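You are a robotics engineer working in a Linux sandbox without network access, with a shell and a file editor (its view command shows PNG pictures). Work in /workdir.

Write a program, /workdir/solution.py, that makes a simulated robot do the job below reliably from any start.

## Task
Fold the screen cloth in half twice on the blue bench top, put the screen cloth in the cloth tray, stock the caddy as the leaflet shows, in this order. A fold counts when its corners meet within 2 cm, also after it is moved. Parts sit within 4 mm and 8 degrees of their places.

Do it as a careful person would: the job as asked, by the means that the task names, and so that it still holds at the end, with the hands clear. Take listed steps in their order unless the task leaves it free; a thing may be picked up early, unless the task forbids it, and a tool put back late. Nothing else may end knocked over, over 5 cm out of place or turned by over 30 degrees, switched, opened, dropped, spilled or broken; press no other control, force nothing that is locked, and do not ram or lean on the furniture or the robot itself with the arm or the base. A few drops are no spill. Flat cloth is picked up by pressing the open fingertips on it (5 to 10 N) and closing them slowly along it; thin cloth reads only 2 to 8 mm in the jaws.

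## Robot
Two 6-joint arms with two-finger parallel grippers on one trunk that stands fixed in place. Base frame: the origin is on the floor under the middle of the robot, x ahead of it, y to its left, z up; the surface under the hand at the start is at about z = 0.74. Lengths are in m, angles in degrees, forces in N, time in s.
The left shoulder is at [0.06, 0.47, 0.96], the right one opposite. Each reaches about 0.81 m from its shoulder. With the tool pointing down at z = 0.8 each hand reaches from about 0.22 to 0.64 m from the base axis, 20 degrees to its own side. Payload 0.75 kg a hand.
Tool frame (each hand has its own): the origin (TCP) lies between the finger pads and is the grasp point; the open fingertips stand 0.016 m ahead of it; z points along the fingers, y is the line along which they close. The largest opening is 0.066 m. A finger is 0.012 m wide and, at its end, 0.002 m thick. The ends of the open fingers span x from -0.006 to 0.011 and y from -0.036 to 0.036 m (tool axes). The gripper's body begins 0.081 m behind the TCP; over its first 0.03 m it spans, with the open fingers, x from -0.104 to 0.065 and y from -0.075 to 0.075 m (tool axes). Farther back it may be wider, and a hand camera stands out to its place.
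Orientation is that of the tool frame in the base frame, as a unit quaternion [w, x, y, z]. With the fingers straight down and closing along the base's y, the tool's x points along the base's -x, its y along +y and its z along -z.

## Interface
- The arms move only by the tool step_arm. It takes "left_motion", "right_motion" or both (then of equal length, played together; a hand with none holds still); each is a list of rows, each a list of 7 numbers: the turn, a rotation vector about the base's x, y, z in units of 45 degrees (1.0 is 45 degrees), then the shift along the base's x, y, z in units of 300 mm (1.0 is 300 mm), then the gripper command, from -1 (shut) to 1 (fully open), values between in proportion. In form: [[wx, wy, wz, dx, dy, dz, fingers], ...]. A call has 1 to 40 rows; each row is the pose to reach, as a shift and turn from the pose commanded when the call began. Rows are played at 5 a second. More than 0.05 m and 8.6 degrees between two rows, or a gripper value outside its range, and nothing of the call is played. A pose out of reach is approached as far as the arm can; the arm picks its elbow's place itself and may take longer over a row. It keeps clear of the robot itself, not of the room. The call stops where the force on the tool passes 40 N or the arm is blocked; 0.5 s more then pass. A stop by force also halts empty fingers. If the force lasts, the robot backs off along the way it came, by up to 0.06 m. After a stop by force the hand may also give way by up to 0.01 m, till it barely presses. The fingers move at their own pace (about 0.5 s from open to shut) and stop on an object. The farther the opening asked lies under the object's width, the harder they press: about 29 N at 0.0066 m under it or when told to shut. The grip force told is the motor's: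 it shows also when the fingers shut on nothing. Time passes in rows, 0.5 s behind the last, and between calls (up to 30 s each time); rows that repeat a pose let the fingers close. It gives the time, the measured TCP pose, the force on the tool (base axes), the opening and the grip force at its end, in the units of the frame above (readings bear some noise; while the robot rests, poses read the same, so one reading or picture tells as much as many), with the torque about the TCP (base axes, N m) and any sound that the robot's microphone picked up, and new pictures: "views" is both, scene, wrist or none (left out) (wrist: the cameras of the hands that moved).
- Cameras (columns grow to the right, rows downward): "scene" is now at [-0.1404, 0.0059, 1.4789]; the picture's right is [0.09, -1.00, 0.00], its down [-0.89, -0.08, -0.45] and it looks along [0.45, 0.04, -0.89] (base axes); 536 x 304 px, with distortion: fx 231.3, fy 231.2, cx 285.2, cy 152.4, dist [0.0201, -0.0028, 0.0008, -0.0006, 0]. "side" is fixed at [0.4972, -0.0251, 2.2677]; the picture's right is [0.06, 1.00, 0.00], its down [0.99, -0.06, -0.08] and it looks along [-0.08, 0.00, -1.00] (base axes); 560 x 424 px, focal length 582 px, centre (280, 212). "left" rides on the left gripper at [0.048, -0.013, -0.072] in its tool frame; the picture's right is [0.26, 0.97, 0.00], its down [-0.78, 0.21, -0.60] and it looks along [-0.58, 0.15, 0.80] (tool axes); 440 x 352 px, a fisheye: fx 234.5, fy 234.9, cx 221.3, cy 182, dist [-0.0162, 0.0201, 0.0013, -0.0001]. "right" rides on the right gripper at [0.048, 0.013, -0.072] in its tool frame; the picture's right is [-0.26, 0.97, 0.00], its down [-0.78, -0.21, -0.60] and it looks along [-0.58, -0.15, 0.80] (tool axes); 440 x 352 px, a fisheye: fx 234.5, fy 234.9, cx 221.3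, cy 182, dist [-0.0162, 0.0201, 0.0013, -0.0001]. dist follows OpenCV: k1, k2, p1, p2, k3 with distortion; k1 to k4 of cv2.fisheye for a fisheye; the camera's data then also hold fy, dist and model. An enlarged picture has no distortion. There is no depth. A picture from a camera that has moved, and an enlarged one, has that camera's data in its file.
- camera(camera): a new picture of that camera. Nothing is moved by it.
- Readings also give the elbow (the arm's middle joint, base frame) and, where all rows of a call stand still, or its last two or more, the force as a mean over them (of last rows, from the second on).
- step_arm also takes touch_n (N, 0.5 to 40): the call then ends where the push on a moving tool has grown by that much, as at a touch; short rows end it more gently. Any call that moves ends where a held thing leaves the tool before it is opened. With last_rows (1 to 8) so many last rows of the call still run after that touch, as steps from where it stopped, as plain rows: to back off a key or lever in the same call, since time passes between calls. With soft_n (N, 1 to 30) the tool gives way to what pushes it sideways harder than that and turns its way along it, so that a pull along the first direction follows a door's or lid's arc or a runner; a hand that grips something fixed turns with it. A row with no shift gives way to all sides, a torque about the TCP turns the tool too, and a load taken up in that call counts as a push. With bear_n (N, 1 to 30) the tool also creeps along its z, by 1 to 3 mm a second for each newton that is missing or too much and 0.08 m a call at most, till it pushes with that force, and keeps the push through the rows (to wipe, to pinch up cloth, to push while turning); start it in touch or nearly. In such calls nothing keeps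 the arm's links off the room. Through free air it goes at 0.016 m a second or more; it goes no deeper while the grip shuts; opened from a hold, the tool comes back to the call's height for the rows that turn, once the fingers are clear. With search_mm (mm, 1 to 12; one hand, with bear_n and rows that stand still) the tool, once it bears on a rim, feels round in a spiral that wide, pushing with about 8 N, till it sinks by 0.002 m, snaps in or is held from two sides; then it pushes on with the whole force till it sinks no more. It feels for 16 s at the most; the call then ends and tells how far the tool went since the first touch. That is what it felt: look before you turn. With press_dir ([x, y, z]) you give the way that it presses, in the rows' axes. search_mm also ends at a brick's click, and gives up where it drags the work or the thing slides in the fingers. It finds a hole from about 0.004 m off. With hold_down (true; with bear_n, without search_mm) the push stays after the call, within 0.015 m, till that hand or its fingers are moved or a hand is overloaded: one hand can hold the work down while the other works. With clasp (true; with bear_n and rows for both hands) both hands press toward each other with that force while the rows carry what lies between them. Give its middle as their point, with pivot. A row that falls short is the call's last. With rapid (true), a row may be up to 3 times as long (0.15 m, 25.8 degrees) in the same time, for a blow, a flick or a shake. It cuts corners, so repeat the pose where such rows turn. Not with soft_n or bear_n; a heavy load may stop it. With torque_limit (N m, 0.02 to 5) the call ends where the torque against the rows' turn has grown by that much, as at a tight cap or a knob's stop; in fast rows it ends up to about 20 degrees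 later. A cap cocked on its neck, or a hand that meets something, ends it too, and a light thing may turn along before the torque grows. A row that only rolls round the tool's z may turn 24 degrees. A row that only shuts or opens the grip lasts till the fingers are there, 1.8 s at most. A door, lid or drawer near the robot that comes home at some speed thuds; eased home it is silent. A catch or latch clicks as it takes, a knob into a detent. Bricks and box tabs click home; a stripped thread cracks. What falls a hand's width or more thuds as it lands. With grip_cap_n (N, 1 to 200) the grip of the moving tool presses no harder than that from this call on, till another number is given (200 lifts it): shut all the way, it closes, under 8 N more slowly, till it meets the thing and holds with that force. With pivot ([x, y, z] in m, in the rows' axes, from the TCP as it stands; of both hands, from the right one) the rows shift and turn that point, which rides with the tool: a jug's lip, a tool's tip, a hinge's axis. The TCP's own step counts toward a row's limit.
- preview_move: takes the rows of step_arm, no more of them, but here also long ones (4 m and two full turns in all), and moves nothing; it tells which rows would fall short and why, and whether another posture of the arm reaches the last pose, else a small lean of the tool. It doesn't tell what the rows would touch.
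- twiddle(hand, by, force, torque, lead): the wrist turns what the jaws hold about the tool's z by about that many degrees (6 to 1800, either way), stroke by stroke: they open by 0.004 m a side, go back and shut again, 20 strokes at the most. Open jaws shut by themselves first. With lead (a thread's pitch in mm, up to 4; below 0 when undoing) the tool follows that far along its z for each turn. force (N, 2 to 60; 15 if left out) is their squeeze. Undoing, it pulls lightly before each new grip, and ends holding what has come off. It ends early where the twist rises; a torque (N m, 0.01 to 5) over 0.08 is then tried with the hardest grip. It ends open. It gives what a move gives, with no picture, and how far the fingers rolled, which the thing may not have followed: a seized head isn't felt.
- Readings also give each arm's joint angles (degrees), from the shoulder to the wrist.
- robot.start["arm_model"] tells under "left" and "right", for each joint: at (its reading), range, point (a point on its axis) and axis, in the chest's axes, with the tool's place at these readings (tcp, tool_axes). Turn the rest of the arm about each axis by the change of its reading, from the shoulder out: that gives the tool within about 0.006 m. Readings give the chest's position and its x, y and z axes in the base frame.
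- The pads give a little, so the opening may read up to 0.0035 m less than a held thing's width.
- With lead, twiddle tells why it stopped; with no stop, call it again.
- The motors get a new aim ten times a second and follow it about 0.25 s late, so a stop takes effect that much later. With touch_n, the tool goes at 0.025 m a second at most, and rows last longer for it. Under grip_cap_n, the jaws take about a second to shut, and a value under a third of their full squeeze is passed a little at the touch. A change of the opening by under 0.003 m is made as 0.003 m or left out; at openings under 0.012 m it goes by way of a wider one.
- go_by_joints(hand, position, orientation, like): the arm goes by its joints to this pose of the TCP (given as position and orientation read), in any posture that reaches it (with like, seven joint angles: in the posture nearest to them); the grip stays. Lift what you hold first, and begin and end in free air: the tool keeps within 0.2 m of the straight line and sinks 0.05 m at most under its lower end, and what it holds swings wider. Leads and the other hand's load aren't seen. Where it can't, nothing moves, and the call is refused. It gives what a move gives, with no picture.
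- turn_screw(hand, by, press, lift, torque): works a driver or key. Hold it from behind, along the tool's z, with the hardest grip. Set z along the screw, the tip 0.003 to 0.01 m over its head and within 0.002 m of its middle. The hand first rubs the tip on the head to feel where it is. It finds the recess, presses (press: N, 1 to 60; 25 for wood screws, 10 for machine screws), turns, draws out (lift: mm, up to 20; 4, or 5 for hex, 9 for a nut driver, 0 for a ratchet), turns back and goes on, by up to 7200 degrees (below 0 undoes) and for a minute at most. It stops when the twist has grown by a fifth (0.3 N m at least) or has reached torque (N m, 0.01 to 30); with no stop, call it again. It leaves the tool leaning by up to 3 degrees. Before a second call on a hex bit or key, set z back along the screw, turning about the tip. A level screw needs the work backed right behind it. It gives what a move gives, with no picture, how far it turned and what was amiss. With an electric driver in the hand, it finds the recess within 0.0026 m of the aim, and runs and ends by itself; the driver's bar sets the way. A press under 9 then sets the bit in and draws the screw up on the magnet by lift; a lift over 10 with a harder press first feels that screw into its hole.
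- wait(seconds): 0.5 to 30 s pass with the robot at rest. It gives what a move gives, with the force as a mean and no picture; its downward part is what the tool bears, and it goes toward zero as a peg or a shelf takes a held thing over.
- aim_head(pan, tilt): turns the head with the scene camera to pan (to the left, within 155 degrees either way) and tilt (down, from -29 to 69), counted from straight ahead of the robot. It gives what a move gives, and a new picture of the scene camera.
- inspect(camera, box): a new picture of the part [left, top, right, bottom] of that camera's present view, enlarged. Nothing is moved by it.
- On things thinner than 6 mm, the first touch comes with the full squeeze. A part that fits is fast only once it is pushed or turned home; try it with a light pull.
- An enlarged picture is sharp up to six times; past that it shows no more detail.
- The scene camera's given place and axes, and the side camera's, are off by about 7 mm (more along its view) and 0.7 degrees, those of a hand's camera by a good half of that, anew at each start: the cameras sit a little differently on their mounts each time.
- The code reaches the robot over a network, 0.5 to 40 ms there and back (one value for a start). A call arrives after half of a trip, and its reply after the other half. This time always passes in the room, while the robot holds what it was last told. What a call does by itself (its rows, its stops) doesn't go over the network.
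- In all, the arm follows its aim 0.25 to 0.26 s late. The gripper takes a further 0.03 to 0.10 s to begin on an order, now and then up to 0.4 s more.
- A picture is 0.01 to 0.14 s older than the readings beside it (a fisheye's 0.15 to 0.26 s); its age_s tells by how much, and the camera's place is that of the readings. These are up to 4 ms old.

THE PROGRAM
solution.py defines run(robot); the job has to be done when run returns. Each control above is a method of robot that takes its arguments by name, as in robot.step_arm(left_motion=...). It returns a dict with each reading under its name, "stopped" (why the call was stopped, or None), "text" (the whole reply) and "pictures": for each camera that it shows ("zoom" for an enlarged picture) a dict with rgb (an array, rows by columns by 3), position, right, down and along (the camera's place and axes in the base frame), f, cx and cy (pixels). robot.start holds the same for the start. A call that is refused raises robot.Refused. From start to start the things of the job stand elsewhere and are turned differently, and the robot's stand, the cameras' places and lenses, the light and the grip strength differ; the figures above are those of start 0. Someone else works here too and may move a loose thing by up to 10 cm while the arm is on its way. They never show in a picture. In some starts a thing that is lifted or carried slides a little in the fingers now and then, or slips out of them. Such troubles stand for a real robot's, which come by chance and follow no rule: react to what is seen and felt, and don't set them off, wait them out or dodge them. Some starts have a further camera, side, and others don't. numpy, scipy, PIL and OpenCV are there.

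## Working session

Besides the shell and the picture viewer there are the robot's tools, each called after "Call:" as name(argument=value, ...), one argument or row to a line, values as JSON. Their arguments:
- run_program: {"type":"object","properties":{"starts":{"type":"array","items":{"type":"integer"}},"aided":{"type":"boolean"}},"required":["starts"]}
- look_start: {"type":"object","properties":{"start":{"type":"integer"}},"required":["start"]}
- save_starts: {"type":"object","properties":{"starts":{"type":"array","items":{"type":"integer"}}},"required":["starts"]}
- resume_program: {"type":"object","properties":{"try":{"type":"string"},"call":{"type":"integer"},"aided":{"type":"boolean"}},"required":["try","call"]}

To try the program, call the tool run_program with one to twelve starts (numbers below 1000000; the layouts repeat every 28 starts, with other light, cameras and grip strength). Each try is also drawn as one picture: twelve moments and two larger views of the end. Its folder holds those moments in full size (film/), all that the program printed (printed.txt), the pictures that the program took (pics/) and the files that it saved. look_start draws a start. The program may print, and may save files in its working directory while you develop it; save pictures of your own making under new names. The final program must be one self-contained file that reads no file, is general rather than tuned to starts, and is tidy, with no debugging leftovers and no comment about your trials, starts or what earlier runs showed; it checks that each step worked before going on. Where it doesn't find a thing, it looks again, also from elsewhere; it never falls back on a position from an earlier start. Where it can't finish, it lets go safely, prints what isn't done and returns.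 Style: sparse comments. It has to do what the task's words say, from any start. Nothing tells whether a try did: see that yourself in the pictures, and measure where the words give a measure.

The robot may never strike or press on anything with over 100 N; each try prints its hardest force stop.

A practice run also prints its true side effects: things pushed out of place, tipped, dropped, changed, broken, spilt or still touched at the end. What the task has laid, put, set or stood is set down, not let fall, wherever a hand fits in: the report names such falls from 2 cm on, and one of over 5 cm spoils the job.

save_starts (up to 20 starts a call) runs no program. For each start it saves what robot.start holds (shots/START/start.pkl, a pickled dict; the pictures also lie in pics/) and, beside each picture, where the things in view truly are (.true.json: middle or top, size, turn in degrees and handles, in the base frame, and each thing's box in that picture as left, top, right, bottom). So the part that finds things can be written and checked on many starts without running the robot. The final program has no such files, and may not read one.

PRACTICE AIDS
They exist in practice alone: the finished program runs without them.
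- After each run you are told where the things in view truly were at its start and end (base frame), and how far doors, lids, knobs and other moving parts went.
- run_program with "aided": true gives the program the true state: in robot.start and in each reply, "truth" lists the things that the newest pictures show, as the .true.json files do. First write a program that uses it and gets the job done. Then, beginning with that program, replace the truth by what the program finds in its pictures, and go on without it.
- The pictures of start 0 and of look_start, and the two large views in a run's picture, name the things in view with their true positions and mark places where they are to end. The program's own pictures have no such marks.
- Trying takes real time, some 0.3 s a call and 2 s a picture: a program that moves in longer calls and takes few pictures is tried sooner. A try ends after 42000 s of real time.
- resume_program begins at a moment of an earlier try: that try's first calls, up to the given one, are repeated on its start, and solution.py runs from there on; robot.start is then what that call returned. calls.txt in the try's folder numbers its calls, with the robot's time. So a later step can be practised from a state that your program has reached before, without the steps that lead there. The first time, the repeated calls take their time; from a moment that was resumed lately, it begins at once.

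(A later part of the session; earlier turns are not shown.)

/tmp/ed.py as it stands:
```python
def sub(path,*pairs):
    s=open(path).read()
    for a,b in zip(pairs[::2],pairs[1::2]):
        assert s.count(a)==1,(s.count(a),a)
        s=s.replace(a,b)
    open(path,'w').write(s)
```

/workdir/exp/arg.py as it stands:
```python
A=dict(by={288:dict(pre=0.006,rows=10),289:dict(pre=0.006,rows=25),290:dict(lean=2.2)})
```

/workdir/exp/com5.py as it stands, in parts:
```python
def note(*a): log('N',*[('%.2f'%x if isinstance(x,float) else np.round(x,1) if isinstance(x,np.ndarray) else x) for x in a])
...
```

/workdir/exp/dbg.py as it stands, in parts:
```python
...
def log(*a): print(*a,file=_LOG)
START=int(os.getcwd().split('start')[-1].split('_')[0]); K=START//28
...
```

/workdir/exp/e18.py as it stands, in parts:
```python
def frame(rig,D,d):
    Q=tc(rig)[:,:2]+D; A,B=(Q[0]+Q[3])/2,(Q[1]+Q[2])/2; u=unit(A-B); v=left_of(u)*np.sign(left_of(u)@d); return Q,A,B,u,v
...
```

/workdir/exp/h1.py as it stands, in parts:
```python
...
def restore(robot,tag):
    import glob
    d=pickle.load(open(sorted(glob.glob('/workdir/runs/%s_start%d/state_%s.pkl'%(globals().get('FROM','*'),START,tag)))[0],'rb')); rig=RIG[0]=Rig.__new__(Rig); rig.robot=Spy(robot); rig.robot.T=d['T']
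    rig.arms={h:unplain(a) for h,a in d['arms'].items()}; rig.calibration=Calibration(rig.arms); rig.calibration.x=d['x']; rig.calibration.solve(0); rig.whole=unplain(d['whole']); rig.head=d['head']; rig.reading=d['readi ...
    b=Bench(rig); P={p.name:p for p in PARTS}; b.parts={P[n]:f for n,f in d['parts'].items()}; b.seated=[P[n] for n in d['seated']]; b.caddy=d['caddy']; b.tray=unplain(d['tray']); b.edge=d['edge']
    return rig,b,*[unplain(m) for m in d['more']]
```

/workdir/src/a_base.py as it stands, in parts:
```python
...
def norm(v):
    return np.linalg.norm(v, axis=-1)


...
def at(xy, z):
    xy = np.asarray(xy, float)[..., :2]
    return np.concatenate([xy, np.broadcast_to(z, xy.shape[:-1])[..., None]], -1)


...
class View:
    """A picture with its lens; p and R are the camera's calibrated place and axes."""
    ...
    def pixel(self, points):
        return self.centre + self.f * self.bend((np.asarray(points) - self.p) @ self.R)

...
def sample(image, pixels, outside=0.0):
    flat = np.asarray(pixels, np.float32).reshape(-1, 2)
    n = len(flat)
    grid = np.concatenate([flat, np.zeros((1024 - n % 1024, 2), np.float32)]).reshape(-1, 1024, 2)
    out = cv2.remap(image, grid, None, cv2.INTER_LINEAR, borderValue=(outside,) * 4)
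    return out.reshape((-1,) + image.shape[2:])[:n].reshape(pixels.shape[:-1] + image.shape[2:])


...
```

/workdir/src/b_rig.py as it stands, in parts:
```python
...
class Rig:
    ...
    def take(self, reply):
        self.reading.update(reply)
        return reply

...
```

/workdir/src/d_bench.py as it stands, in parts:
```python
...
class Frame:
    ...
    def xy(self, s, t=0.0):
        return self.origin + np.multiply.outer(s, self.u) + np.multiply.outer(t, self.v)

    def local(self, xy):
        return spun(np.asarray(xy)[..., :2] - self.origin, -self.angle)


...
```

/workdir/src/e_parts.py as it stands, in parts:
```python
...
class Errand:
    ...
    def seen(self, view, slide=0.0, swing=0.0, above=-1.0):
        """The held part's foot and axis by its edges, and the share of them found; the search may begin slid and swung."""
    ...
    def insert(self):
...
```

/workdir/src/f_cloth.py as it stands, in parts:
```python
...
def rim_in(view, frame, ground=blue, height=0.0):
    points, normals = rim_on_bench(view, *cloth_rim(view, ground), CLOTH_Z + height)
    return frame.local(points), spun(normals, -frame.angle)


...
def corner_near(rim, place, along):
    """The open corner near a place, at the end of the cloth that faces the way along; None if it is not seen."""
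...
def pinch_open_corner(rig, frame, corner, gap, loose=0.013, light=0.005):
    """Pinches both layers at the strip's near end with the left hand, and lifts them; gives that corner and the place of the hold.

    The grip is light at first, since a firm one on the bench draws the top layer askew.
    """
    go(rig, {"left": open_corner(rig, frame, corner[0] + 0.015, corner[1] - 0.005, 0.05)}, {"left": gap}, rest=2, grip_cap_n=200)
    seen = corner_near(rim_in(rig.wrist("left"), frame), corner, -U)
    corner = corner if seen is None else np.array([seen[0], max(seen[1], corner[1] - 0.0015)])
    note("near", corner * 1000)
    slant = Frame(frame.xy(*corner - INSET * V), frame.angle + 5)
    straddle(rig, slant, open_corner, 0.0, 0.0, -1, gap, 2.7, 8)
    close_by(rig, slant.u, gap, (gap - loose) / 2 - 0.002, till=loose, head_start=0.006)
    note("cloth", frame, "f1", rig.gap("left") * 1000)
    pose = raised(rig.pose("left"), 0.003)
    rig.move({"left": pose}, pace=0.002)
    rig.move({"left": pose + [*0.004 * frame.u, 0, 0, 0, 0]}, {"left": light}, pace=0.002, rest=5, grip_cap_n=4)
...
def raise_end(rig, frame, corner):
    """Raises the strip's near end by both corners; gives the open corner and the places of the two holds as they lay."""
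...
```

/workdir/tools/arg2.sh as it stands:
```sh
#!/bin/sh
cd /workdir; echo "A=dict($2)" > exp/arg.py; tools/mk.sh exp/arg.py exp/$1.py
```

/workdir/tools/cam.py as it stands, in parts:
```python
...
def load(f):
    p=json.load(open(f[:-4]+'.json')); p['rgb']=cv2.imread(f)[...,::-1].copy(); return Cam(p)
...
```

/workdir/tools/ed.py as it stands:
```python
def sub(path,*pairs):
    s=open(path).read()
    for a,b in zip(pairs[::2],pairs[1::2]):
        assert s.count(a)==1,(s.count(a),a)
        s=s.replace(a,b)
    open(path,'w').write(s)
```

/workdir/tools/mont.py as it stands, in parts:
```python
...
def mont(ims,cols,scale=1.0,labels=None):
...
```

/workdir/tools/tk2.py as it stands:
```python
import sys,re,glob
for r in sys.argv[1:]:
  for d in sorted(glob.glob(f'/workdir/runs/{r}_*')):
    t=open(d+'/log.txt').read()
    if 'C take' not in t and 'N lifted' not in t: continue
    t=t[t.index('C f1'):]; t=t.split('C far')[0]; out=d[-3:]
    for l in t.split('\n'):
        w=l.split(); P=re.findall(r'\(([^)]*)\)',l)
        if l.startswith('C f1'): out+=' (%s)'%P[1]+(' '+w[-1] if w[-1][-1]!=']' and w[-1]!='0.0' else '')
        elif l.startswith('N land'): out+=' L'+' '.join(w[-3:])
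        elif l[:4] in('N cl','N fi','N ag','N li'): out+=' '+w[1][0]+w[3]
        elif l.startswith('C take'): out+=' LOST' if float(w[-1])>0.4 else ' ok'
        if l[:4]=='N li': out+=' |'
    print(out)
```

```bash
cd /workdir && cat > tools/adv.py <<'E'
import sys,glob,re,pickle,numpy as np
sys.path.insert(0,'/workdir/tools'); from ost import load
rows=[]
for r in sys.argv[1:]:
  for d in sorted(glob.glob(f'/workdir/runs/{r}_*')):
    s=int(d.split('start')[-1]); G,g,rig,b,frame,near=load(r,s)
    t=open(d+'/log.txt').read(); t=t[t.index('C f1'):t.index('C far')]
    F=[[np.array([float(x) for x in m.split()]) for m in re.findall(r'\(([^)]*)\)',l)] for l in re.findall(r'C f1.*',t)]
    nl=int(re.findall(r'N land #(\d+)',t)[0]); nt=int(re.findall(r'C take #(\d+)',t)[-1])
    def tip(n,y=0):
        v=pickle.load(open(d+'/k_%03dl.pkl'%n,'rb'))['view']; p,R=v['tool']; return frame.local(p+R@[0.008,y*v['gap']/2,G.TIP])*1000
    ends=sorted([tip(nl,1),tip(nl,-1)],key=lambda x:x[0]); c2=F[0][3]; one=t.count('N near')==1
    seq=' '.join(w.split()[1][0]+w.split()[3] for w in re.findall(r'N (?:closed|firm|again|lifted).*',t.split('N near')[1]))
    lean=re.findall(r'N land.*',t)[0].split()[-1]
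    rows.append((F[1][1][2],'%s %d d%2.0f w%2.0f rear %.1f front-c2 %.1f front-c1 %.1f v %.0f lean %s | c2adv %.0f c1adv %.0f hand %s c1z %.0f | %s'%(r,s,F[0][1][0],F[0][1][1],ends[0][0]-c2[0],ends[1][0]-c2[0],ends[1][0]-c2[0]-F[0][1][0],ends[0][1]-c2[1],lean,F[1][3][0]-c2[0],F[1][3][0]+F[1][1][0]-c2[0]-F[0][1][0],'%.1f'%(tip(nt)[0]-45-tip(nl)[0]) if one else '  - ',F[1][1][2],seq)))
for _,l in sorted(rows): print(l)
E
python3 tools/adv.py 278 279 291 292
```

```text
279 530 d 2 w 3 rear -4.5 front-c2 36.0 front-c1 34.0 v -14 lean 3.0 | c2adv 12 c1adv 16 hand 18.7 c1z 5 | c6.7 l4.1
279 528 d 2 w 3 rear -5.2 front-c2 35.5 front-c1 33.5 v -13 lean 2.9 | c2adv 20 c1adv 20 hand 18.6 c1z 6 | c6.7 l5.0
291 523 d 2 w 6 rear -4.1 front-c2 36.2 front-c1 34.2 v -10 lean 3.2 | c2adv 26 c1adv 19 hand 16.2 c1z 6 | c6.6 l4.8
278 474 d 4 w 9 rear -5.0 front-c2 35.1 front-c1 31.1 v -7 lean 3.1 | c2adv 24 c1adv 16 hand 19.4 c1z 8 | c6.7 l4.6
278 480 d 2 w 4 rear -6.1 front-c2 34.4 front-c1 32.4 v -10 lean 3.4 | c2adv 24 c1adv 19 hand 18.0 c1z 8 | c6.1 l4.7
278 513 d 7 w 9 rear -3.6 front-c2 36.8 front-c1 29.8 v -6 lean 3.2 | c2adv 27 c1adv 25 hand 18.4 c1z 8 | c4.0 l2.5
279 525 d 2 w 4 rear -2.3 front-c2 37.6 front-c1 35.6 v -8 lean 3.0 | c2adv 24 c1adv 21 hand 20.0 c1z 8 | c6.3 l4.6
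291 519 d 4 w 2 rear -4.5 front-c2 35.5 front-c1 31.5 v -12 lean 3.0 | c2adv 28 c1adv 18 hand 22.0 c1z 8 | c4.4 l4.6
292 537 d 3 w 5 rear -4.9 front-c2 35.5 front-c1 32.5 v -9 lean 3.2 | c2adv 24 c1adv 19 hand 17.8 c1z 8 | c7.0 l7.0
278 484 d 3 w 8 rear -4.4 front-c2 35.8 front-c1 32.8 v -7 lean 3.2 | c2adv 26 c1adv 20 hand 21.5 c1z 9 | c5.5 l4.2
278 504 d 3 w 6 rear -3.3 front-c2 36.5 front-c1 33.5 v -11 lean 3.1 | c2adv 25 c1adv 19 hand 19.7 c1z 9 | c6.7 l5.1
278 506 d 4 w 6 rear -6.8 front-c2 33.3 front-c1 29.3 v -8 lean 3.0 | c2adv 31 c1adv 20 hand   -  c1z 9 | c1.8 l0.0
291 511 d 2 w 6 rear -5.3 front-c2 34.9 front-c1 32.9 v -8 lean 2.9 | c2adv 24 c1adv 19 hand 17.6 c1z 9 | c6.1 l4.3
291 530 d 3 w 3 rear -4.3 front-c2 35.8 front-c1 32.8 v -14 lean 3.2 | c2adv 23 c1adv 19 hand 20.2 c1z 9 | c5.2 l4.1
292 524 d 5 w 7 rear -4.6 front-c2 35.8 front-c1 30.8 v -7 lean 3.3 | c2adv 30 c1adv 26 hand 20.1 c1z 9 | c5.3 l2.4
292 547 d 4 w 4 rear -3.7 front-c2 36.7 front-c1 32.7 v -11 lean 3.1 | c2adv 28 c1adv 20 hand 18.7 c1z 9 | c5.9 l4.3
292 550 d 3 w 4 rear -6.5 front-c2 33.8 front-c1 30.8 v -11 lean 3.2 | c2adv 23 c1adv 18 hand 19.2 c1z 9 | c6.1 l4.9
278 430 d 4 w 9 rear -4.2 front-c2 35.8 front-c1 31.8 v -5 lean 2.9 | c2adv 25 c1adv 18 hand 17.9 c1z 10 | c5.4 l5.4
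278 477 d 4 w 6 rear -4.6 front-c2 35.7 front-c1 31.7 v -9 lean 3.2 | c2adv 24 c1adv 17 hand 15.4 c1z 10 | c6.4 l4.3
279 527 d 4 w 8 rear -4.0 front-c2 36.6 front-c1 32.6 v -6 lean 3.1 | c2adv 28 c1adv 20 hand 22.0 c1z 10 | c7.8 l3.8
291 506 d 5 w 5 rear -5.5 front-c2 33.9 front-c1 28.9 v -11 lean 3.2 | c2adv 31 c1adv 21 hand   -  c1z 10 | c5.5 l0.0
291 528 d 3 w 8 rear -5.7 front-c2 35.0 front-c1 32.0 v -6 lean 3.1 | c2adv 28 c1adv 22 hand 22.9 c1z 10 | c5.0 l4.9
291 539 d 3 w 5 rear -5.1 front-c2 34.8 front-c1 31.8 v -12 lean 3.0 | c2adv 28 c1adv 20 hand 21.5 c1z 10 | c6.1 l5.6
278 463 d 5 w 5 rear -3.6 front-c2 36.7 front-c1 31.7 v -10 lean 3.1 | c2adv 26 c1adv 17 hand 16.3 c1z 11 | c8.1 l3.6
278 511 d 2 w 4 rear -3.9 front-c2 36.2 front-c1 34.2 v -11 lean 3.3 | c2adv 23 c1adv 17 hand 16.9 c1z 11 | c5.0 l4.3
278 519 d 4 w 4 rear -4.2 front-c2 35.9 front-c1 31.9 v -10 lean 2.8 | c2adv 26 c1adv 18 hand 18.5 c1z 11 | c7.1 l7.1
279 533 d 2 w 4 rear -6.7 front-c2 33.8 front-c1 31.8 v -11 lean 3.0 | c2adv 24 c1adv 19 hand 17.5 c1z 11 | c10.1 f8.0 l4.2
292 511 d 4 w 5 rear -4.7 front-c2 35.4 front-c1 31.4 v -10 lean 2.7 | c2adv 26 c1adv 18 hand 18.5 c1z 11 | c7.6 l6.1
292 549 d-1 w 1 rear -5.3 front-c2 35.1 front-c1 36.1 v -15 lean 3.4 | c2adv 20 c1adv 21 hand 17.5 c1z 11 | c8.3 l8.3
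292 554 d 4 w 5 rear -5.3 front-c2 35.2 front-c1 31.2 v -10 lean 3.0 | c2adv 26 c1adv 18 hand 20.3 c1z 11 | c5.6 l4.3
279 521 d 3 w 2 rear -3.6 front-c2 36.9 front-c1 33.9 v -12 lean 3.2 | c2adv 28 c1adv 21 hand 22.0 c1z 12 | c6.6 l4.2
279 522 d 3 w 2 rear -4.4 front-c2 36.1 front-c1 33.1 v -13 lean 3.1 | c2adv 27 c1adv 21 hand 20.8 c1z 12 | c6.1 l4.6
279 524 d 5 w 4 rear -4.9 front-c2 35.2 front-c1 30.2 v -10 lean 3.1 | c2adv 27 c1adv 19 hand 19.4 c1z 12 | c5.7 l5.6
291 480 d 3 w 3 rear -6.5 front-c2 33.6 front-c1 30.6 v -14 lean 3.1 | c2adv 20 c1adv 19 hand   -  c1z 13 | c12.8 f10.8 a9.7 l11.0
292 539 d 4 w 5 rear -4.7 front-c2 35.5 front-c1 31.5 v -11 lean 3.2 | c2adv 27 c1adv 21 hand 22.6 c1z 13 | c5.8 l4.2
279 531 d 4 w 3 rear -3.5 front-c2 37.1 front-c1 33.1 v -10 lean 3.3 | c2adv 27 c1adv 20 hand 19.0 c1z 14 | c11.0 f9.1 a7.7 l7.7
291 513 d 5 w 6 rear -3.0 front-c2 36.9 front-c1 31.9 v -9 lean 3.1 | c2adv 27 c1adv 22 hand 18.8 c1z 14 | c5.0 l2.8
291 524 d 4 w 5 rear -4.9 front-c2 35.6 front-c1 31.6 v -11 lean 3.3 | c2adv 26 c1adv 25 hand 20.3 c1z 14 | c5.0 l3.4
291 525 d 1 w 3 rear -4.4 front-c2 35.4 front-c1 34.4 v -10 lean 2.8 | c2adv 28 c1adv 23 hand 21.2 c1z 14 | c7.6 l7.6
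291 537 d 5 w 5 rear -3.5 front-c2 36.1 front-c1 31.1 v -13 lean 3.4 | c2adv 28 c1adv 19 hand 25.8 c1z 15 | c11.5 f5.0 l2.7
292 551 d-1 w 1 rear -5.4 front-c2 34.6 front-c1 35.6 v -16 lean 3.1 | c2adv 17 c1adv 22 hand   -  c1z 15 | c12.4 f10.7 a9.3 l10.5
279 523 d 2 w 2 rear -4.5 front-c2 35.6 front-c1 33.6 v -14 lean 2.9 | c2adv 27 c1adv 20 hand 19.7 c1z 17 | c12.1 f10.6 a6.2 l3.1
279 526 d 3 w 3 rear -5.3 front-c2 35.1 front-c1 32.1 v -13 lean 3.2 | c2adv 23 c1adv 17 hand   -  c1z 17 | c12.7 f10.8 a9.2 l10.5
279 532 d 4 w10 rear -5.1 front-c2 35.4 front-c1 31.4 v -4 lean 3.0 | c2adv 28 c1adv 19 hand   -  c1z 19 | c12.9 f11.0 a9.1 l10.6
278 498 d 3 w 4 rear -6.5 front-c2 33.8 front-c1 30.8 v -13 lean 3.1 | c2adv 23 c1adv 19 hand 16.9 c1z 28 | c5.4 l3.0
292 548 d 3 w 5 rear -3.5 front-c2 36.3 front-c1 33.3 v -10 lean 2.9 | c2adv 29 c1adv 22 hand 19.0 c1z 28 | c4.2 l2.9
292 553 d 4 w 6 rear -0.8 front-c2 38.6 front-c1 34.6 v -6 lean 3.0 | c2adv 29 c1adv 25 hand 22.2 c1z 28 | c4.3 l2.9
292 546 d 2 w 5 rear -2.9 front-c2 37.2 front-c1 35.2 v -11 lean 3.1 | c2adv 28 c1adv 30 hand 22.1 c1z 30 | c4.3 l2.9
```

```bash
cd /workdir && cat src/c_see.py | sed -n 1,119p; grep -n "def cloth_rim" -A32 src/c_things.py
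```

```text
FINGER_RIM = np.array([[0.0108, 0.0068, 0.005], [0.0082, 0.0005, TIP], [-0.0023, 0.0, TIP], [-0.0062, 0.001, 0.005]])


def find_tips(views):
    """The outer corners of the two open fingertips: tool points and their pixels."""
    view = views[-1]
    (p, R), (c, C) = view.read_tool, view.given
    light = blur(np.log(np.max([v.rgb.max(2) for v in views], axis=0) + 20), 0.7)
    shifts = np.stack(np.meshgrid(*[np.arange(-24, 24.1, 0.5)] * 2), -1).reshape(-1, 2)
    tips, pixels = [], []
    for side in (-1, 1):
        rim = (FINGER_RIM + [0, view.gap / 2, 0]) * [1, side, 1]
        rim_pixels = view.centre + view.f * view.bend((p + rim @ R.T - c) @ C)
        score = 0
        for a, b in zip(rim_pixels[:-1], rim_pixels[1:]):
            out = left_of(unit(b - a)) * -np.sign(cross2(b - a, rim_pixels.mean(0) - a))
            line = np.linspace(a, b, 10)[1:-1] + shifts[:, None]
            score = score + np.minimum(sample(light, line + 1.2 * out) - sample(light, line - 1.2 * out), 0.8).mean(1)
        if score.max() < 0.8:
            return None
        tips.append(rim[1])
        pixels.append(rim_pixels[1] + shifts[score.argmax()])
    return np.array(tips), np.array(pixels)


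def yellow(rgb):
    r, g, b = np.moveaxis(rgb, -1, 0)
    return (g - b > 0.2 * g + 12) & (g > 0.64 * r) & (g < 1.08 * r) & (r > 0.42 * np.percentile(r, 97))


def blue(rgb):
    r, g, b = np.moveaxis(rgb, -1, 0)
    return (b - r > 0.3 * b + 6) & (b > 1.1 * g) & (g > 1.1 * r)


def pale(rgb):
    return (np.ptp(rgb, axis=-1) < 0.22 * rgb.max(-1)) & (rgb.max(-1) > 0.45 * np.percentile(rgb.max(-1), 97))


def largest(mask):
    count, labels, stats, _ = cv2.connectedComponentsWithStats(mask.astype(np.uint8))
    return labels == 1 + stats[1:, cv2.CC_STAT_AREA].argmax() if count > 1 else np.zeros_like(mask, bool)


def cloth_rim(view, ground=blue):
    """Pixels where the cloth borders on what it lies on, and their outward directions."""
    rgb = blur(view.rgb, 0.8)
    contours = cv2.findContours(yellow(rgb).astype(np.uint8), cv2.RETR_EXTERNAL, cv2.CHAIN_APPROX_NONE)[0]
    if not contours:
        return np.zeros((0, 2)), np.zeros((0, 2))
    least = max(map(cv2.contourArea, contours)) / 12
    rims = [gaussian_filter1d(c[:, 0].astype(float), 1.5, axis=0, mode="wrap") for c in contours if cv2.contourArea(c) >= least]
    rim = np.vstack(rims)
    out = left_of(unit(np.vstack([np.roll(r, -3, 0) - np.roll(r, 3, 0) for r in rims])))
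    steps = np.arange(-4, 4.1, 0.25)
    across = sample(rgb[..., 0] - rgb[..., 2], rim[:, None] + out[:, None] * steps[:, None])
    inner, outer = across[:, :4].mean(1, keepdims=True), across[:, -4:].mean(1, keepdims=True)
    share = np.clip((across - outer) / np.maximum(inner - outer, 1), 0, 1).mean(1)
    good = (sample(ground(rgb).astype(np.float32), rim + 4 * out) > 0.9) & view.shows(rim, 6)
    return (rim + out * (8.25 * share - 4.125)[:, None])[good], out[good]


def rim_on_bench(view, pixels, out, z=CLOTH_Z):
    points = view.ground(pixels, z)
    normals = left_of(unit(view.ground(pixels + left_of(out), z) - points))
    return points, normals * np.sign((normals * (view.ground(pixels + out, z) - points)).sum(1))[:, None]


def match_rim(rig, view, scene):
    """Ties a hand camera to the scene camera by the cloth's rim; False if they do not agree."""
    calibration = rig.calibration
    scene_pixels, scene_out = cloth_rim(scene)
    pixels, out = cloth_rim(view)
    if min(len(pixels), len(scene_pixels)) < 60:
        return False
    known, known_normals = rim_on_bench(calibration.place(scene), scene_pixels, scene_out)
    keep = np.linspace(0, len(pixels) - 1, 60).astype(int)
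    pixels, out = pixels[keep], out[keep]
    tree = cKDTree(np.c_[known, 0.04 * known_normals])
    before = calibration.x.copy(), list(calibration.terms)
    for reach, spread in ((0.06, 0.02), (0.025, 0.008), (0.012, 0.003)):
        points, normals = rim_on_bench(calibration.place(view), pixels, out)
        distance, nearest = tree.query(np.c_[points, 0.04 * normals])
        good = distance < reach
        if good.sum() < 20:
            calibration.x, calibration.terms = before
            return False
        calibration.terms = list(before[1])
        calibration.add_shared(view, pixels[good], scene, scene_pixels[nearest[good]], CLOTH_Z, spread,
                               known_normals[nearest[good]])
        calibration.solve(2)
    calibration.place(scene)
    return True


def quad_corners(points, normals):
    """Corners, anticlockwise, of the square rim, of which one side may be hidden; None if more is."""
    if len(points) < 40:
        return None
    outs = toward(np.degrees(np.angle(np.exp(4j * np.radians(bearing(normals))).sum())) / 4 + np.array([0, 90, 180, 270]))
    sides = [points[normals @ out > 0.85] for out in outs]
    sides = [side[np.abs(side @ out - np.median(side @ out)) < 0.02] if len(side) else side for side, out in zip(sides, outs)]
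    seen = [len(side) > 8 and np.ptp(side @ left_of(out)) > 0.1 for side, out in zip(sides, outs)]
    if sum(seen) < 3:
        return None
    sides = [sides[k] if seen[k] else sides[k - 2] + outs[k] * (CLOTH_SIDE - 0.002) for k in range(4)]
    corners = []
    for pair in ((0, 1), (1, 2), (2, 3), (3, 0)):
        corner = sum(outs[k] * np.median(sides[k] @ outs[k]) for k in pair)
        for _ in range(2):
            lines = []
            for k in pair:
                far = norm(sides[k] - corner)
                near = sides[k][far <= max(0.07, far.min() + 0.06, np.sort(far)[5])].astype(np.float32)
                dx, dy, x, y = cv2.fitLine(near, cv2.DIST_L1, 0, 1e-4, 1e-3)[:, 0]
                lines.append(([-dy, dx], dx * y - dy * x))
            corner = np.linalg.lstsq(*map(np.array, zip(*lines)), rcond=None)[0]
        corners.append(corner)
    return np.array(corners, float)
```

```bash
cd /workdir && cat > tools/notch.py <<'E'
import sys,glob,re,pickle,numpy as np,cv2
sys.path.insert(0,'/workdir/tools'); from ost import load; from mont import mont
ims=[];lab=[]
for r in sys.argv[1:]:
  for d in sorted(glob.glob(f'/workdir/runs/{r}_*')):
    s=int(d.split('start')[-1]); G,g,rig,b,frame,near=load(r,s)
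    t=open(d+'/log.txt').read(); t=t[t.index('C f1'):t.index('C far')]
    F=[[np.array([float(x) for x in m.split()]) for m in re.findall(r'\(([^)]*)\)',l)] for l in re.findall(r'C f1.*',t)]
    n=int(re.findall(r'N near #(\d+)',t)[0]); v=G.View.__new__(G.View); v.__dict__.update(pickle.load(open(d+'/k_%03dl.pkl'%n,'rb'))['view']); v.rgb=v.rgb.astype(np.float32)
    pl=near+np.stack(np.meshgrid(np.arange(-0.012,0.02,0.00016),np.arange(0.01,-0.022,-0.00016)),-1)
    im=G.sample(v.rgb,v.pixel(G.at(frame.xy(pl[...,0],pl[...,1]),G.CLOTH_Z)))
    ims.append(im[...,::-1].astype(np.uint8).copy()); lab.append('%d d%d w%d'%(s,F[0][1][0],F[0][1][1]))
print(frame.local(v.p)-near,v.p[2]-G.BENCH)
cv2.imwrite('/workdir/v/a2.png',mont(ims,8,1.0,lab))
E
python3 tools/notch.py 291 292
```

```text
[0.0014 0.0678] 0.11339693102142989
```

View /workdir/v/a2.png

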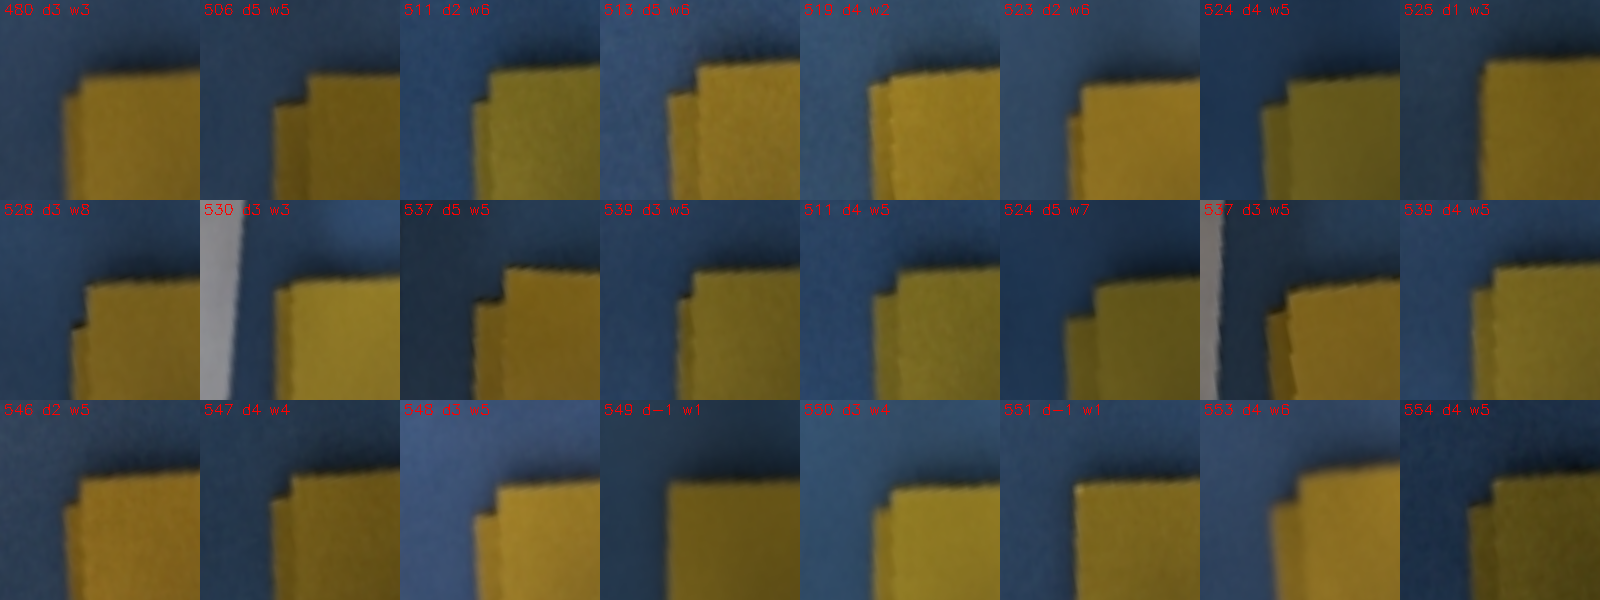

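```bash
cd /workdir && cat > tools/notch2.py <<'E'
import sys,glob,re,pickle,numpy as np,cv2
sys.path.insert(0,'/workdir/tools'); from ost import load
R=[]
for r in sys.argv[1:]:
  for d in sorted(glob.glob(f'/workdir/runs/{r}_*')):
    s=int(d.split('start')[-1]); t=open(d+'/log.txt').read()
    if 'C far' not in t: continue
    G,g,rig,b,frame,near=load(r,s)
    t=t[t.index('C f1'):t.index('C far')]
    F=[[np.array([float(x) for x in m.split()]) for m in re.findall(r'\(([^)]*)\)',l)] for l in re.findall(r'C f1.*',t)]
    n=int(re.findall(r'N near #(\d+)',t)[0]); v=G.View.__new__(G.View); v.__dict__.update(pickle.load(open(d+'/k_%03dl.pkl'%n,'rb'))['view']); v.rgb=v.rgb.astype(np.float32)
    rim=G.rim_in(v,frame); c=G.corner_near(rim,near,-G.U); P=rim[0][G.norm(rim[0]-c)<0.015]
    nl=int(re.findall(r'N land #(\d+)',t)[0]); vv=pickle.load(open(d+'/k_%03dl.pkl'%nl,'rb'))['view']; p,Rr=vv['tool']
    rear=min((frame.local(p+Rr@[0.008,y*vv['gap']/2,G.TIP]) for y in(1,-1)),key=lambda x:x[0])
    est=[1000*(c[1]-P[(P@[-1,k]).argmax()][1]) for k in(0.15,0.22,0.3)]
    seq=' '.join(w.split()[1][0]+w.split()[3] for w in re.findall(r'N (?:closed|firm|again|lifted).*',t.split('N near')[1]))
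    lost='LOST' if any(float(l.split()[-1])>0.4 for l in re.findall(r'C take.*',t.split('N near')[1])) else ''
    R.append((1000*(rear[1]-c[1])+est[1],r,s,F[0][1][0],F[0][1][1],est,F[1][1][2],seq+' '+lost))
for x in sorted(R): print('v %.1f %s %d d%2.0f w%2.0f'%x[:5],np.round(x[5],1),'z%.0f'%x[6],x[7])
E=np.array([np.array(x[5])-x[4] for x in R]); print(E.mean(0),E.std(0))
E
python3 tools/notch2.py 278 279 291 292; python3 tools/notch2.py 238 241
```

```text
v -13.9 292 551 d-1 w 1 [2.7 1.9 1.9] z15 c12.4 f10.7 a9.3 l10.5 
v -12.5 279 526 d 3 w 3 [10.6  2.2  2.2] z17 c12.7 f10.8 a9.2 l10.5 
v -11.9 291 525 d 1 w 3 [2.9 2.9 2.9] z14 c7.6 l7.6 
v -11.0 292 549 d-1 w 1 [2.9 2.9 2.9] z11 c8.3 l8.3 
v -10.7 291 530 d 3 w 3 [3.8 3.8 3.8] z9 c5.2 l4.1 
v -10.7 291 519 d 4 w 2 [4.7 3.9 3.9] z8 c4.4 l4.6 
v -10.6 279 523 d 2 w 2 [4.3 2.8 2.8] z17 c12.1 f10.6 a6.2 l3.1 
v -10.2 279 528 d 2 w 3 [5.2 4.4 4.4] z6 c6.7 l5.0 
v -10.1 279 530 d 2 w 3 [4.8 4.8 3.3] z5 c6.7 l4.1 
v -9.9 291 480 d 3 w 3 [7.2 7.2 7.2] z13 c12.8 f10.8 a9.7 l11.0 
v -9.7 292 539 d 4 w 5 [6.3 5.5 5.5] z13 c5.8 l4.2 
v -9.5 291 537 d 5 w 5 [7.4 7.4 7.4] z15 c11.5 f5.0 l2.7 
v -9.3 278 511 d 2 w 4 [5.5 5.5 4.8] z11 c5.0 l4.3 
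v -9.3 291 513 d 5 w 6 [7. 7. 7.] z14 c5.0 l2.8 
v -9.1 279 521 d 3 w 2 [5.5 5.5 5.5] z12 c6.6 l4.2 
v -9.1 279 522 d 3 w 2 [5. 5. 5.] z12 c6.1 l4.6 
v -9.0 278 498 d 3 w 4 [5.5 5.5 5.5] z28 c5.4 l3.0 
v -8.9 291 539 d 3 w 5 [6.5 6.5 5.8] z10 c6.1 l5.6 
v -8.8 292 547 d 4 w 4 [7.2 7.2 7.2] z9 c5.9 l4.3 
v -8.8 291 524 d 4 w 5 [7.6 7.6 7.6] z14 c5.0 l3.4 
v -8.7 279 524 d 5 w 4 [6.9 6.9 6.2] z12 c5.7 l5.6 
v -8.7 279 525 d 2 w 4 [6.8 6.  6. ] z8 c6.3 l4.6 
v -8.6 278 519 d 4 w 4 [6.8 6.  6. ] z11 c7.1 l7.1 
v -8.6 278 463 d 5 w 5 [6.9 6.9 6.9] z11 c8.1 l3.6 
v -8.5 278 480 d 2 w 4 [6.7 6.7 6.7] z8 c6.1 l4.7 
v -8.3 279 531 d 4 w 3 [6.4 6.4 6.4] z14 c11.0 f9.1 a7.7 l7.7 
v -8.2 291 506 d 5 w 5 [6.6 5.8 5.8] z10 c5.5 l0.0 
v -8.2 292 511 d 4 w 5 [6.1 6.1 6.1] z11 c7.6 l6.1 
v -7.6 292 550 d 3 w 4 [6.5 5.7 5.7] z9 c6.1 l4.9 
v -7.4 278 504 d 3 w 6 [8.6 8.6 8.6] z9 c6.7 l5.1 
v -6.6 292 548 d 3 w 5 [7.5 7.5 7.5] z28 c4.2 l2.9 
v -6.5 292 554 d 4 w 5 [8.3 8.3 8.3] z11 c5.6 l4.3 
v -6.4 291 511 d 2 w 6 [7.8 7.8 7.1] z9 c6.1 l4.3 
v -6.1 292 546 d 2 w 5 [10. 10. 10.] z30 c4.3 l2.9 
v -5.4 278 506 d 4 w 6 [9.3 8.5 8.5] z9 c1.8 l0.0 
v -5.4 292 537 d 3 w 5 [8.2 8.2 8.2] z8 c7.0 l7.0 
v -5.3 292 524 d 5 w 7 [9.7 9.7 9.7] z9 c5.3 l2.4 
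v -5.3 279 533 d 2 w 4 [6.3 6.3 6.3] z11 c10.1 f8.0 l4.2 
v -4.8 278 513 d 7 w 9 [11.7 10.8 10.8] z8 c4.0 l2.5 
v -4.1 292 553 d 4 w 6 [11.4 11.4 11.4] z28 c4.3 l2.9 
v -4.0 278 430 d 4 w 9 [11.4 11.4 11.4] z10 c5.4 l5.4 
v -3.8 291 523 d 2 w 6 [10.2 10.2  3.2] z6 c6.6 l4.8 
v -3.7 278 474 d 4 w 9 [10. 10. 10.] z8 c6.7 l4.6 
v -3.7 278 477 d 4 w 6 [8.4 8.4 8.4] z10 c6.4 l4.3 
v -3.5 279 527 d 4 w 8 [11.4 11.4 11.4] z10 c7.8 l3.8 
v -3.4 291 528 d 3 w 8 [10.3 10.3 10.3] z10 c5.0 l4.9 
v -3.2 278 484 d 3 w 8 [12.6 12.6 12.6] z9 c5.5 l4.2 
v -3.1 279 532 d 4 w10 [12.7 11.9 11.9] z19 c12.9 f11.0 a9.1 l10.6 
[2.6286 2.2394 1.9994] [1.2894 1.2381 1.445 ]
v -10.2 241 481 d 1 w 1 [1.5 1.5 0.8] z12 c8.6 f7.5 l7.5 
v -6.7 238 467 d 3 w 3 [5.1 5.1 4.4] z6 c6.2 l4.4 
v -6.3 241 483 d 1 w 3 [3.8 3.8 3.8] z16 c9.9 f9.9 a3.6 l3.6 
v -5.5 238 430 d 2 w 4 [4.9 4.9 4.9] z17 c11.7 f11.1 a9.3 l10.5 
v -3.3 238 470 d 3 w 4 [6.5 6.5 6.5] z5 c6.2 l4.7 
v -3.3 238 468 d 4 w 5 [7.5 6.7 6.7] z27 c4.6 l2.9 
v -3.3 241 476 d 4 w 4 [8.4 7.6 7.6] z28 c4.8 l2.8 
v -3.3 238 463 d 6 w 4 [6.4 6.4 6.4] z15 c4.5 l2.7 
v -3.2 238 472 d 3 w 3 [6. 6. 6.] z13 c11.8 f7.6 l7.6 
v -3.2 238 431 d 2 w 4 [5.4 5.4 5.4] z10 c5.1 l4.3 
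v -3.1 238 471 d 3 w 4 [6.3 6.3 6.3] z12 c10.9 f9.0 a8.4 l7.8 
v -2.6 241 478 d 3 w 2 [6.5 6.5 6.5] z28 c4.6 l3.0 
v -1.7 238 460 d 2 w 3 [7.1 7.1 6.3] z1 c4.5 l3.6 
v -1.4 238 459 d 3 w 6 [8.8 8.8 8.8] z2 c6.7 l4.8 
v -1.4 241 479 d 4 w 6 [9.4 9.4 9.4] z3 c5.0 l4.7 
v -1.1 241 477 d 4 w 7 [8.1 8.1 8.1] z2 c5.1 l2.1 LOST
v -0.9 241 474 d 5 w 8 [9.4 9.4 8.6] z15 c6.0 l1.7 LOST
v -0.4 238 466 d 5 w 6 [9.4 9.4 9.4] z10 c6.4 l4.0 
v -0.0 241 480 d 4 w 7 [9.3 9.3 9.3] z17 c12.8 f11.2 a9.7 l11.0 
v 0.0 238 469 d 5 w 8 [9.2 9.2 9.2] z27 c4.5 l2.9 
v 0.0 241 475 d 4 w 6 [9.7 9.7 9.7] z5 c6.8 l6.1 
v 0.9 241 484 d 3 w 8 [11.4 11.4 11.4] z17 c12.2 f10.4 a8.3 l5.7 LOST
v 4.1 241 482 d 4 w10 [14.  14.   3.3] z4 c5.9 l4.0 
[2.5284 2.4607 1.8634] [1.1848 1.155  2.1793]
```

```bash
cd /workdir && cat > exp/e87.py <<'E'
FROM={551:'292',549:'292',480:'291',537:'291',506:'291',524:'291',546:'292',548:'292',553:'292',513:'291',525:'291'}.get(START,'279')
def run(robot):
    global INSET
    A.update(A.get('by',{}).get(int(os.getcwd().split('/')[-1][:3]),{})); log({k:v for k,v in A.items() if k!='by'})
    INSET=A.get('inset',INSET)
    rig,bench,frame,corner=restore(robot,'strip')
    note("cloth", frame, "f1", 0.0)
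    raise_end(rig,frame,corner)
E
python3 - <<'E'
import sys; sys.path.insert(0,'tools')
from ed import sub
sub('src/f_cloth.py',
'''np.array([seen[0], max(seen[1], corner[1] - 0.0015)])''',
'''np.array([min(seen[0], corner[0] + 0.001), max(seen[1], corner[1] - 0.0015)])''')
E
tools/arg2.sh e87 "inset=0.0135"
```

```text
(no output)
```

Call:
resume_program(
  try="292_start551",
  call=57,
  aided=true,
)

```text
start 551: the program ran to its end; ended at 128 s after 18 calls; force stops 0; side effects: cs cloth is still touched; picture: runs/293_start551/film.png
truly, at the start (base frame, m): screen cloth middle [0.407, 0.12, 0.741], its own corners [[0.243, 0.253, 0.741], [0.273, -0.043, 0.741], [0.57, -0.008, 0.742], [0.539, 0.279, 0.741]], 100% lying open; blue bench top top [0.585, 0.075, 0.74], turned -90.0 degrees; cloth tray inside top [0.435, 0.41, 0.744], turned -90.0 degrees; cleaning caddy middle [0.554, -0.308, 0.754], turned -65.0 degrees; solvent bottle middle [0.398, -0.307, 0.793], turned 50.0 degrees; screen spray middle [0.264, -0.337, 0.794], turned -171.0 degrees; finger cot tube middle [0.329, -0.388, 0.775], turned 166.0 degrees; air blower middle [0.293, -0.264, 0.794], turned 148.0 degrees; swab tube middle [0.291, -0.1, 0.783], turned -156.0 degrees; lens brush middle [0.447, -0.135, 0.78], turned -152.0 degrees; inspection torch middle [0.368, -0.442, 0.782], turned 43.0 degrees; sticker tub middle [0.385, -0.114, 0.769], turned -142.0 degrees; leaflet middle [0.774, -0.225, 0.873], turned -90.0 degrees; cloth tray middle [0.435, 0.41, 0.752], turned -90.0 degrees
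truly, at the end (base frame, m): screen cloth middle [0.419, 0.115, 0.755], its own corners [[0.557, 0.185, 0.741], [0.334, 0.184, 0.814], [0.336, 0.183, 0.797], [0.556, 0.176, 0.741]], 42% lying open; blue bench top top [0.585, 0.075, 0.74], turned -90.0 degrees; cloth tray inside top [0.435, 0.41, 0.744], turned -90.0 degrees; cleaning caddy middle [0.554, -0.308, 0.754], turned -65.0 degrees; solvent bottle middle [0.398, -0.307, 0.793], turned 50.0 degrees; screen spray middle [0.264, -0.337, 0.794], turned -171.0 degrees; finger cot tube middle [0.329, -0.388, 0.775], turned 166.0 degrees; air blower middle [0.293, -0.264, 0.794], turned 148.0 degrees; swab tube middle [0.291, -0.1, 0.783], turned -156.0 degrees; lens brush middle [0.447, -0.135, 0.78], turned -152.0 degrees; inspection torch middle [0.368, -0.442, 0.782], turned 43.0 degrees; sticker tub middle [0.385, -0.114, 0.769], turned -142.0 degrees; cloth tray middle [0.435, 0.41, 0.752], turned -90.0 degrees
```

Call:
resume_program(
  try="279_start526",
  call=78,
  aided=true,
)

```text
start 526: the program ran to its end; ended at 160 s after 17 calls; force stops 0; side effects: cs cloth is still touched; picture: runs/294_start526/film.png
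truly, at the start (base frame, m): screen cloth middle [0.412, 0.011, 0.741], its own corners [[0.261, 0.159, 0.741], [0.263, -0.139, 0.741], [0.562, -0.132, 0.742], [0.558, 0.157, 0.741]], 99% lying open; blue bench top top [0.585, -0.025, 0.74], turned -90.0 degrees; cloth tray inside top [0.435, 0.31, 0.744], turned -90.0 degrees; cleaning caddy middle [0.577, -0.285, 0.754], turned -97.0 degrees; solvent bottle middle [0.511, -0.472, 0.793], turned 170.0 degrees; screen spray middle [0.366, -0.189, 0.794], turned -3.0 degrees; finger cot tube middle [0.316, -0.332, 0.775], turned 171.0 degrees; air blower middle [0.382, -0.337, 0.794], turned 148.0 degrees; swab tube middle [0.463, -0.348, 0.783], turned 85.0 degrees; lens brush middle [0.312, -0.475, 0.78], turned 7.0 degrees; inspection torch middle [0.297, -0.263, 0.782], turned -175.0 degrees; sticker tub middle [0.367, -0.267, 0.769], turned 161.0 degrees; cloth tray middle [0.435, 0.31, 0.752], turned -90.0 degrees; leaflet middle [0.811, -0.232, 0.873], turned -87.0 degrees
truly, at the end (base frame, m): screen cloth middle [0.424, 0.065, 0.754], its own corners [[0.564, 0.131, 0.742], [0.337, 0.136, 0.809], [0.338, 0.133, 0.795], [0.562, 0.122, 0.741]], 41% lying open; blue bench top top [0.585, -0.025, 0.74], turned -90.0 degrees; cloth tray inside top [0.435, 0.31, 0.744], turned -90.0 degrees; cleaning caddy middle [0.577, -0.285, 0.754], turned -97.0 degrees; solvent bottle middle [0.511, -0.472, 0.793], turned 170.0 degrees; screen spray middle [0.391, -0.435, 0.794], turned -39.0 degrees; finger cot tube middle [0.316, -0.332, 0.775], turned 171.0 degrees; air blower middle [0.382, -0.337, 0.794], turned 148.0 degrees; swab tube middle [0.463, -0.348, 0.783], turned 85.0 degrees; lens brush middle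 [0.312, -0.475, 0.78], turned 7.0 degrees; inspection torch middle [0.297, -0.263, 0.782], turned -175.0 degrees; sticker tub middle [0.367, -0.267, 0.769], turned 161.0 degrees; cloth tray middle [0.435, 0.31, 0.752], turned -90.0 degrees
```

Call:
resume_program(
  try="279_start523",
  call=62,
  aided=true,
)

```text
start 523: the program ran to its end; ended at 131 s after 19 calls; force stops 0; side effects: cs cloth is still touched; picture: runs/295_start523/film.png
truly, at the start (base frame, m): screen cloth middle [0.407, 0.12, 0.741], its own corners [[0.243, 0.253, 0.741], [0.273, -0.043, 0.741], [0.57, -0.008, 0.742], [0.539, 0.279, 0.741]], 100% lying open; blue bench top top [0.585, 0.075, 0.74], turned -90.0 degrees; cloth tray inside top [0.435, 0.41, 0.744], turned -90.0 degrees; cleaning caddy middle [0.554, -0.308, 0.754], turned -65.0 degrees; solvent bottle middle [0.398, -0.307, 0.793], turned 50.0 degrees; screen spray middle [0.264, -0.337, 0.794], turned -171.0 degrees; finger cot tube middle [0.329, -0.388, 0.775], turned 166.0 degrees; air blower middle [0.293, -0.264, 0.794], turned 148.0 degrees; swab tube middle [0.291, -0.1, 0.783], turned -156.0 degrees; lens brush middle [0.447, -0.135, 0.78], turned -152.0 degrees; inspection torch middle [0.368, -0.442, 0.782], turned 43.0 degrees; sticker tub middle [0.385, -0.114, 0.769], turned -142.0 degrees; leaflet middle [0.774, -0.225, 0.873], turned -90.0 degrees
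truly, at the end (base frame, m): screen cloth middle [0.42, 0.102, 0.754], its own corners [[0.564, 0.16, 0.742], [0.337, 0.176, 0.813], [0.337, 0.174, 0.796], [0.561, 0.153, 0.741]], 41% lying open; blue bench top top [0.585, 0.075, 0.74], turned -90.0 degrees; cloth tray inside top [0.435, 0.41, 0.744], turned -90.0 degrees; cleaning caddy middle [0.554, -0.308, 0.754], turned -65.0 degrees; solvent bottle middle [0.398, -0.307, 0.793], turned 50.0 degrees; screen spray middle [0.264, -0.337, 0.794], turned -171.0 degrees; finger cot tube middle [0.329, -0.388, 0.775], turned 166.0 degrees; air blower middle [0.293, -0.264, 0.794], turned 148.0 degrees; swab tube middle [0.291, -0.1, 0.783], turned -156.0 degrees; lens brush middle [0.447, -0.135, 0.78], turned -152.0 degrees; inspection torch middle [0.368, -0.442, 0.782], turned 43.0 degrees; sticker tub middle [0.385, -0.114, 0.769], turned -142.0 degrees; cloth tray middle [0.435, 0.41, 0.752], turned -90.0 degrees
```

Call:
resume_program(
  try="291_start480",
  call=84,
  aided=true,
)

```text
start 480: the program ran to its end; ended at 190 s after 18 calls; force stops 0; side effects: cs cloth is still touched; picture: runs/296_start480/film.png
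truly, at the start (base frame, m): screen cloth middle [0.408, 0.162, 0.741], its own corners [[0.249, 0.301, 0.741], [0.268, 0.004, 0.741], [0.566, 0.028, 0.742], [0.545, 0.316, 0.741]], 100% lying open; blue bench top top [0.535, 0.125, 0.74], turned -90.0 degrees; cloth tray inside top [0.385, 0.46, 0.744], turned -90.0 degrees; cleaning caddy middle [0.465, -0.237, 0.754], turned -92.0 degrees; solvent bottle middle [0.212, -0.112, 0.793], turned -21.0 degrees; screen spray middle [0.48, -0.032, 0.794], turned -90.0 degrees; finger cot tube middle [0.293, -0.414, 0.775], turned 147.0 degrees; air blower middle [0.338, -0.203, 0.794], turned -84.0 degrees; swab tube middle [0.289, -0.329, 0.783], turned 60.0 degrees; lens brush middle [0.314, -0.14, 0.78], turned -93.0 degrees; inspection torch middle [0.256, -0.038, 0.782], turned 156.0 degrees; sticker tub middle [0.225, -0.371, 0.769], turned -43.0 degrees; cloth tray middle [0.385, 0.46, 0.752], turned -90.0 degrees; leaflet middle [0.702, -0.089, 0.873], turned -78.0 degrees
truly, at the end (base frame, m): screen cloth middle [0.42, 0.091, 0.754], its own corners [[0.561, 0.158, 0.742], [0.334, 0.159, 0.811], [0.336, 0.157, 0.796], [0.557, 0.152, 0.741]], 41% lying open; blue bench top top [0.535, 0.125, 0.74], turned -90.0 degrees; cloth tray inside top [0.385, 0.46, 0.744], turned -90.0 degrees; cleaning caddy middle [0.465, -0.237, 0.754], turned -92.0 degrees; solvent bottle middle [0.212, -0.112, 0.793], turned -21.0 degrees; screen spray middle [0.56, -0.418, 0.794], turned -129.0 degrees; finger cot tube middle [0.293, -0.414, 0.775], turned 147.0 degrees; air blower middle [0.338, -0.203, 0.794], turned -84.0 degrees; swab tube middle [0.289, -0.329, 0.783], turned 60.0 degrees; lens brush middle [0.314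, -0.14, 0.78], turned -93.0 degrees; inspection torch middle [0.373, -0.434, 0.782], turned 99.0 degrees; sticker tub middle [0.225, -0.371, 0.769], turned -43.0 degrees; cloth tray middle [0.385, 0.46, 0.752], turned -90.0 degrees; leaflet middle [0.702, -0.089, 0.873], turned -78.0 degrees
```

```bash
cd /workdir; python3 tools/tk2.py 293 294 295 296; grep -h "N land\|C take" runs/29[3-6]_*/log.txt
```

```text
551 (-1 1 2) LNone 3.4 3.3 (-3 0 14) 12.0 c12.1 f7.5 l7.1 | ok
526 (3 3 2) LNone 4.3 2.9 (-3 3 11) 12.7 c8.1 l7.3 | ok
523 (2 2 2) LNone 2.7 3.0 (-3 1 14) 13.0 c8.8 f7.3 l7.3 | ok
480 (3 3 2) LNone 4.2 3.2 (-3 1 12) 13.0 c11.3 f7.9 l7.6 | ok
N land #8 [-4.7  2.9] None 3.4 3.3
C take #17 (1 9 0) (-2 1 17) c3,c2 (147 58) (-72 68) 7.1 0.0
N land #8 [-5.3  4.4] None 4.3 2.9
C take #16 (2 9 1) (-1 3 14) c3,c2 (150 55) (-74 66) 7.0 0.0
N land #9 [-5.   4.2] None 2.7 3.0
C take #18 (3 7 1) (-0 2 17) c3,c2 (150 55) (-74 64) 7.0 0.0
N land #8 [-5.2  3.1] None 4.2 3.2
C take #17 (4 6 1) (-2 2 15) c3,c2 (147 64) (-74 64) 7.6 0.0
```

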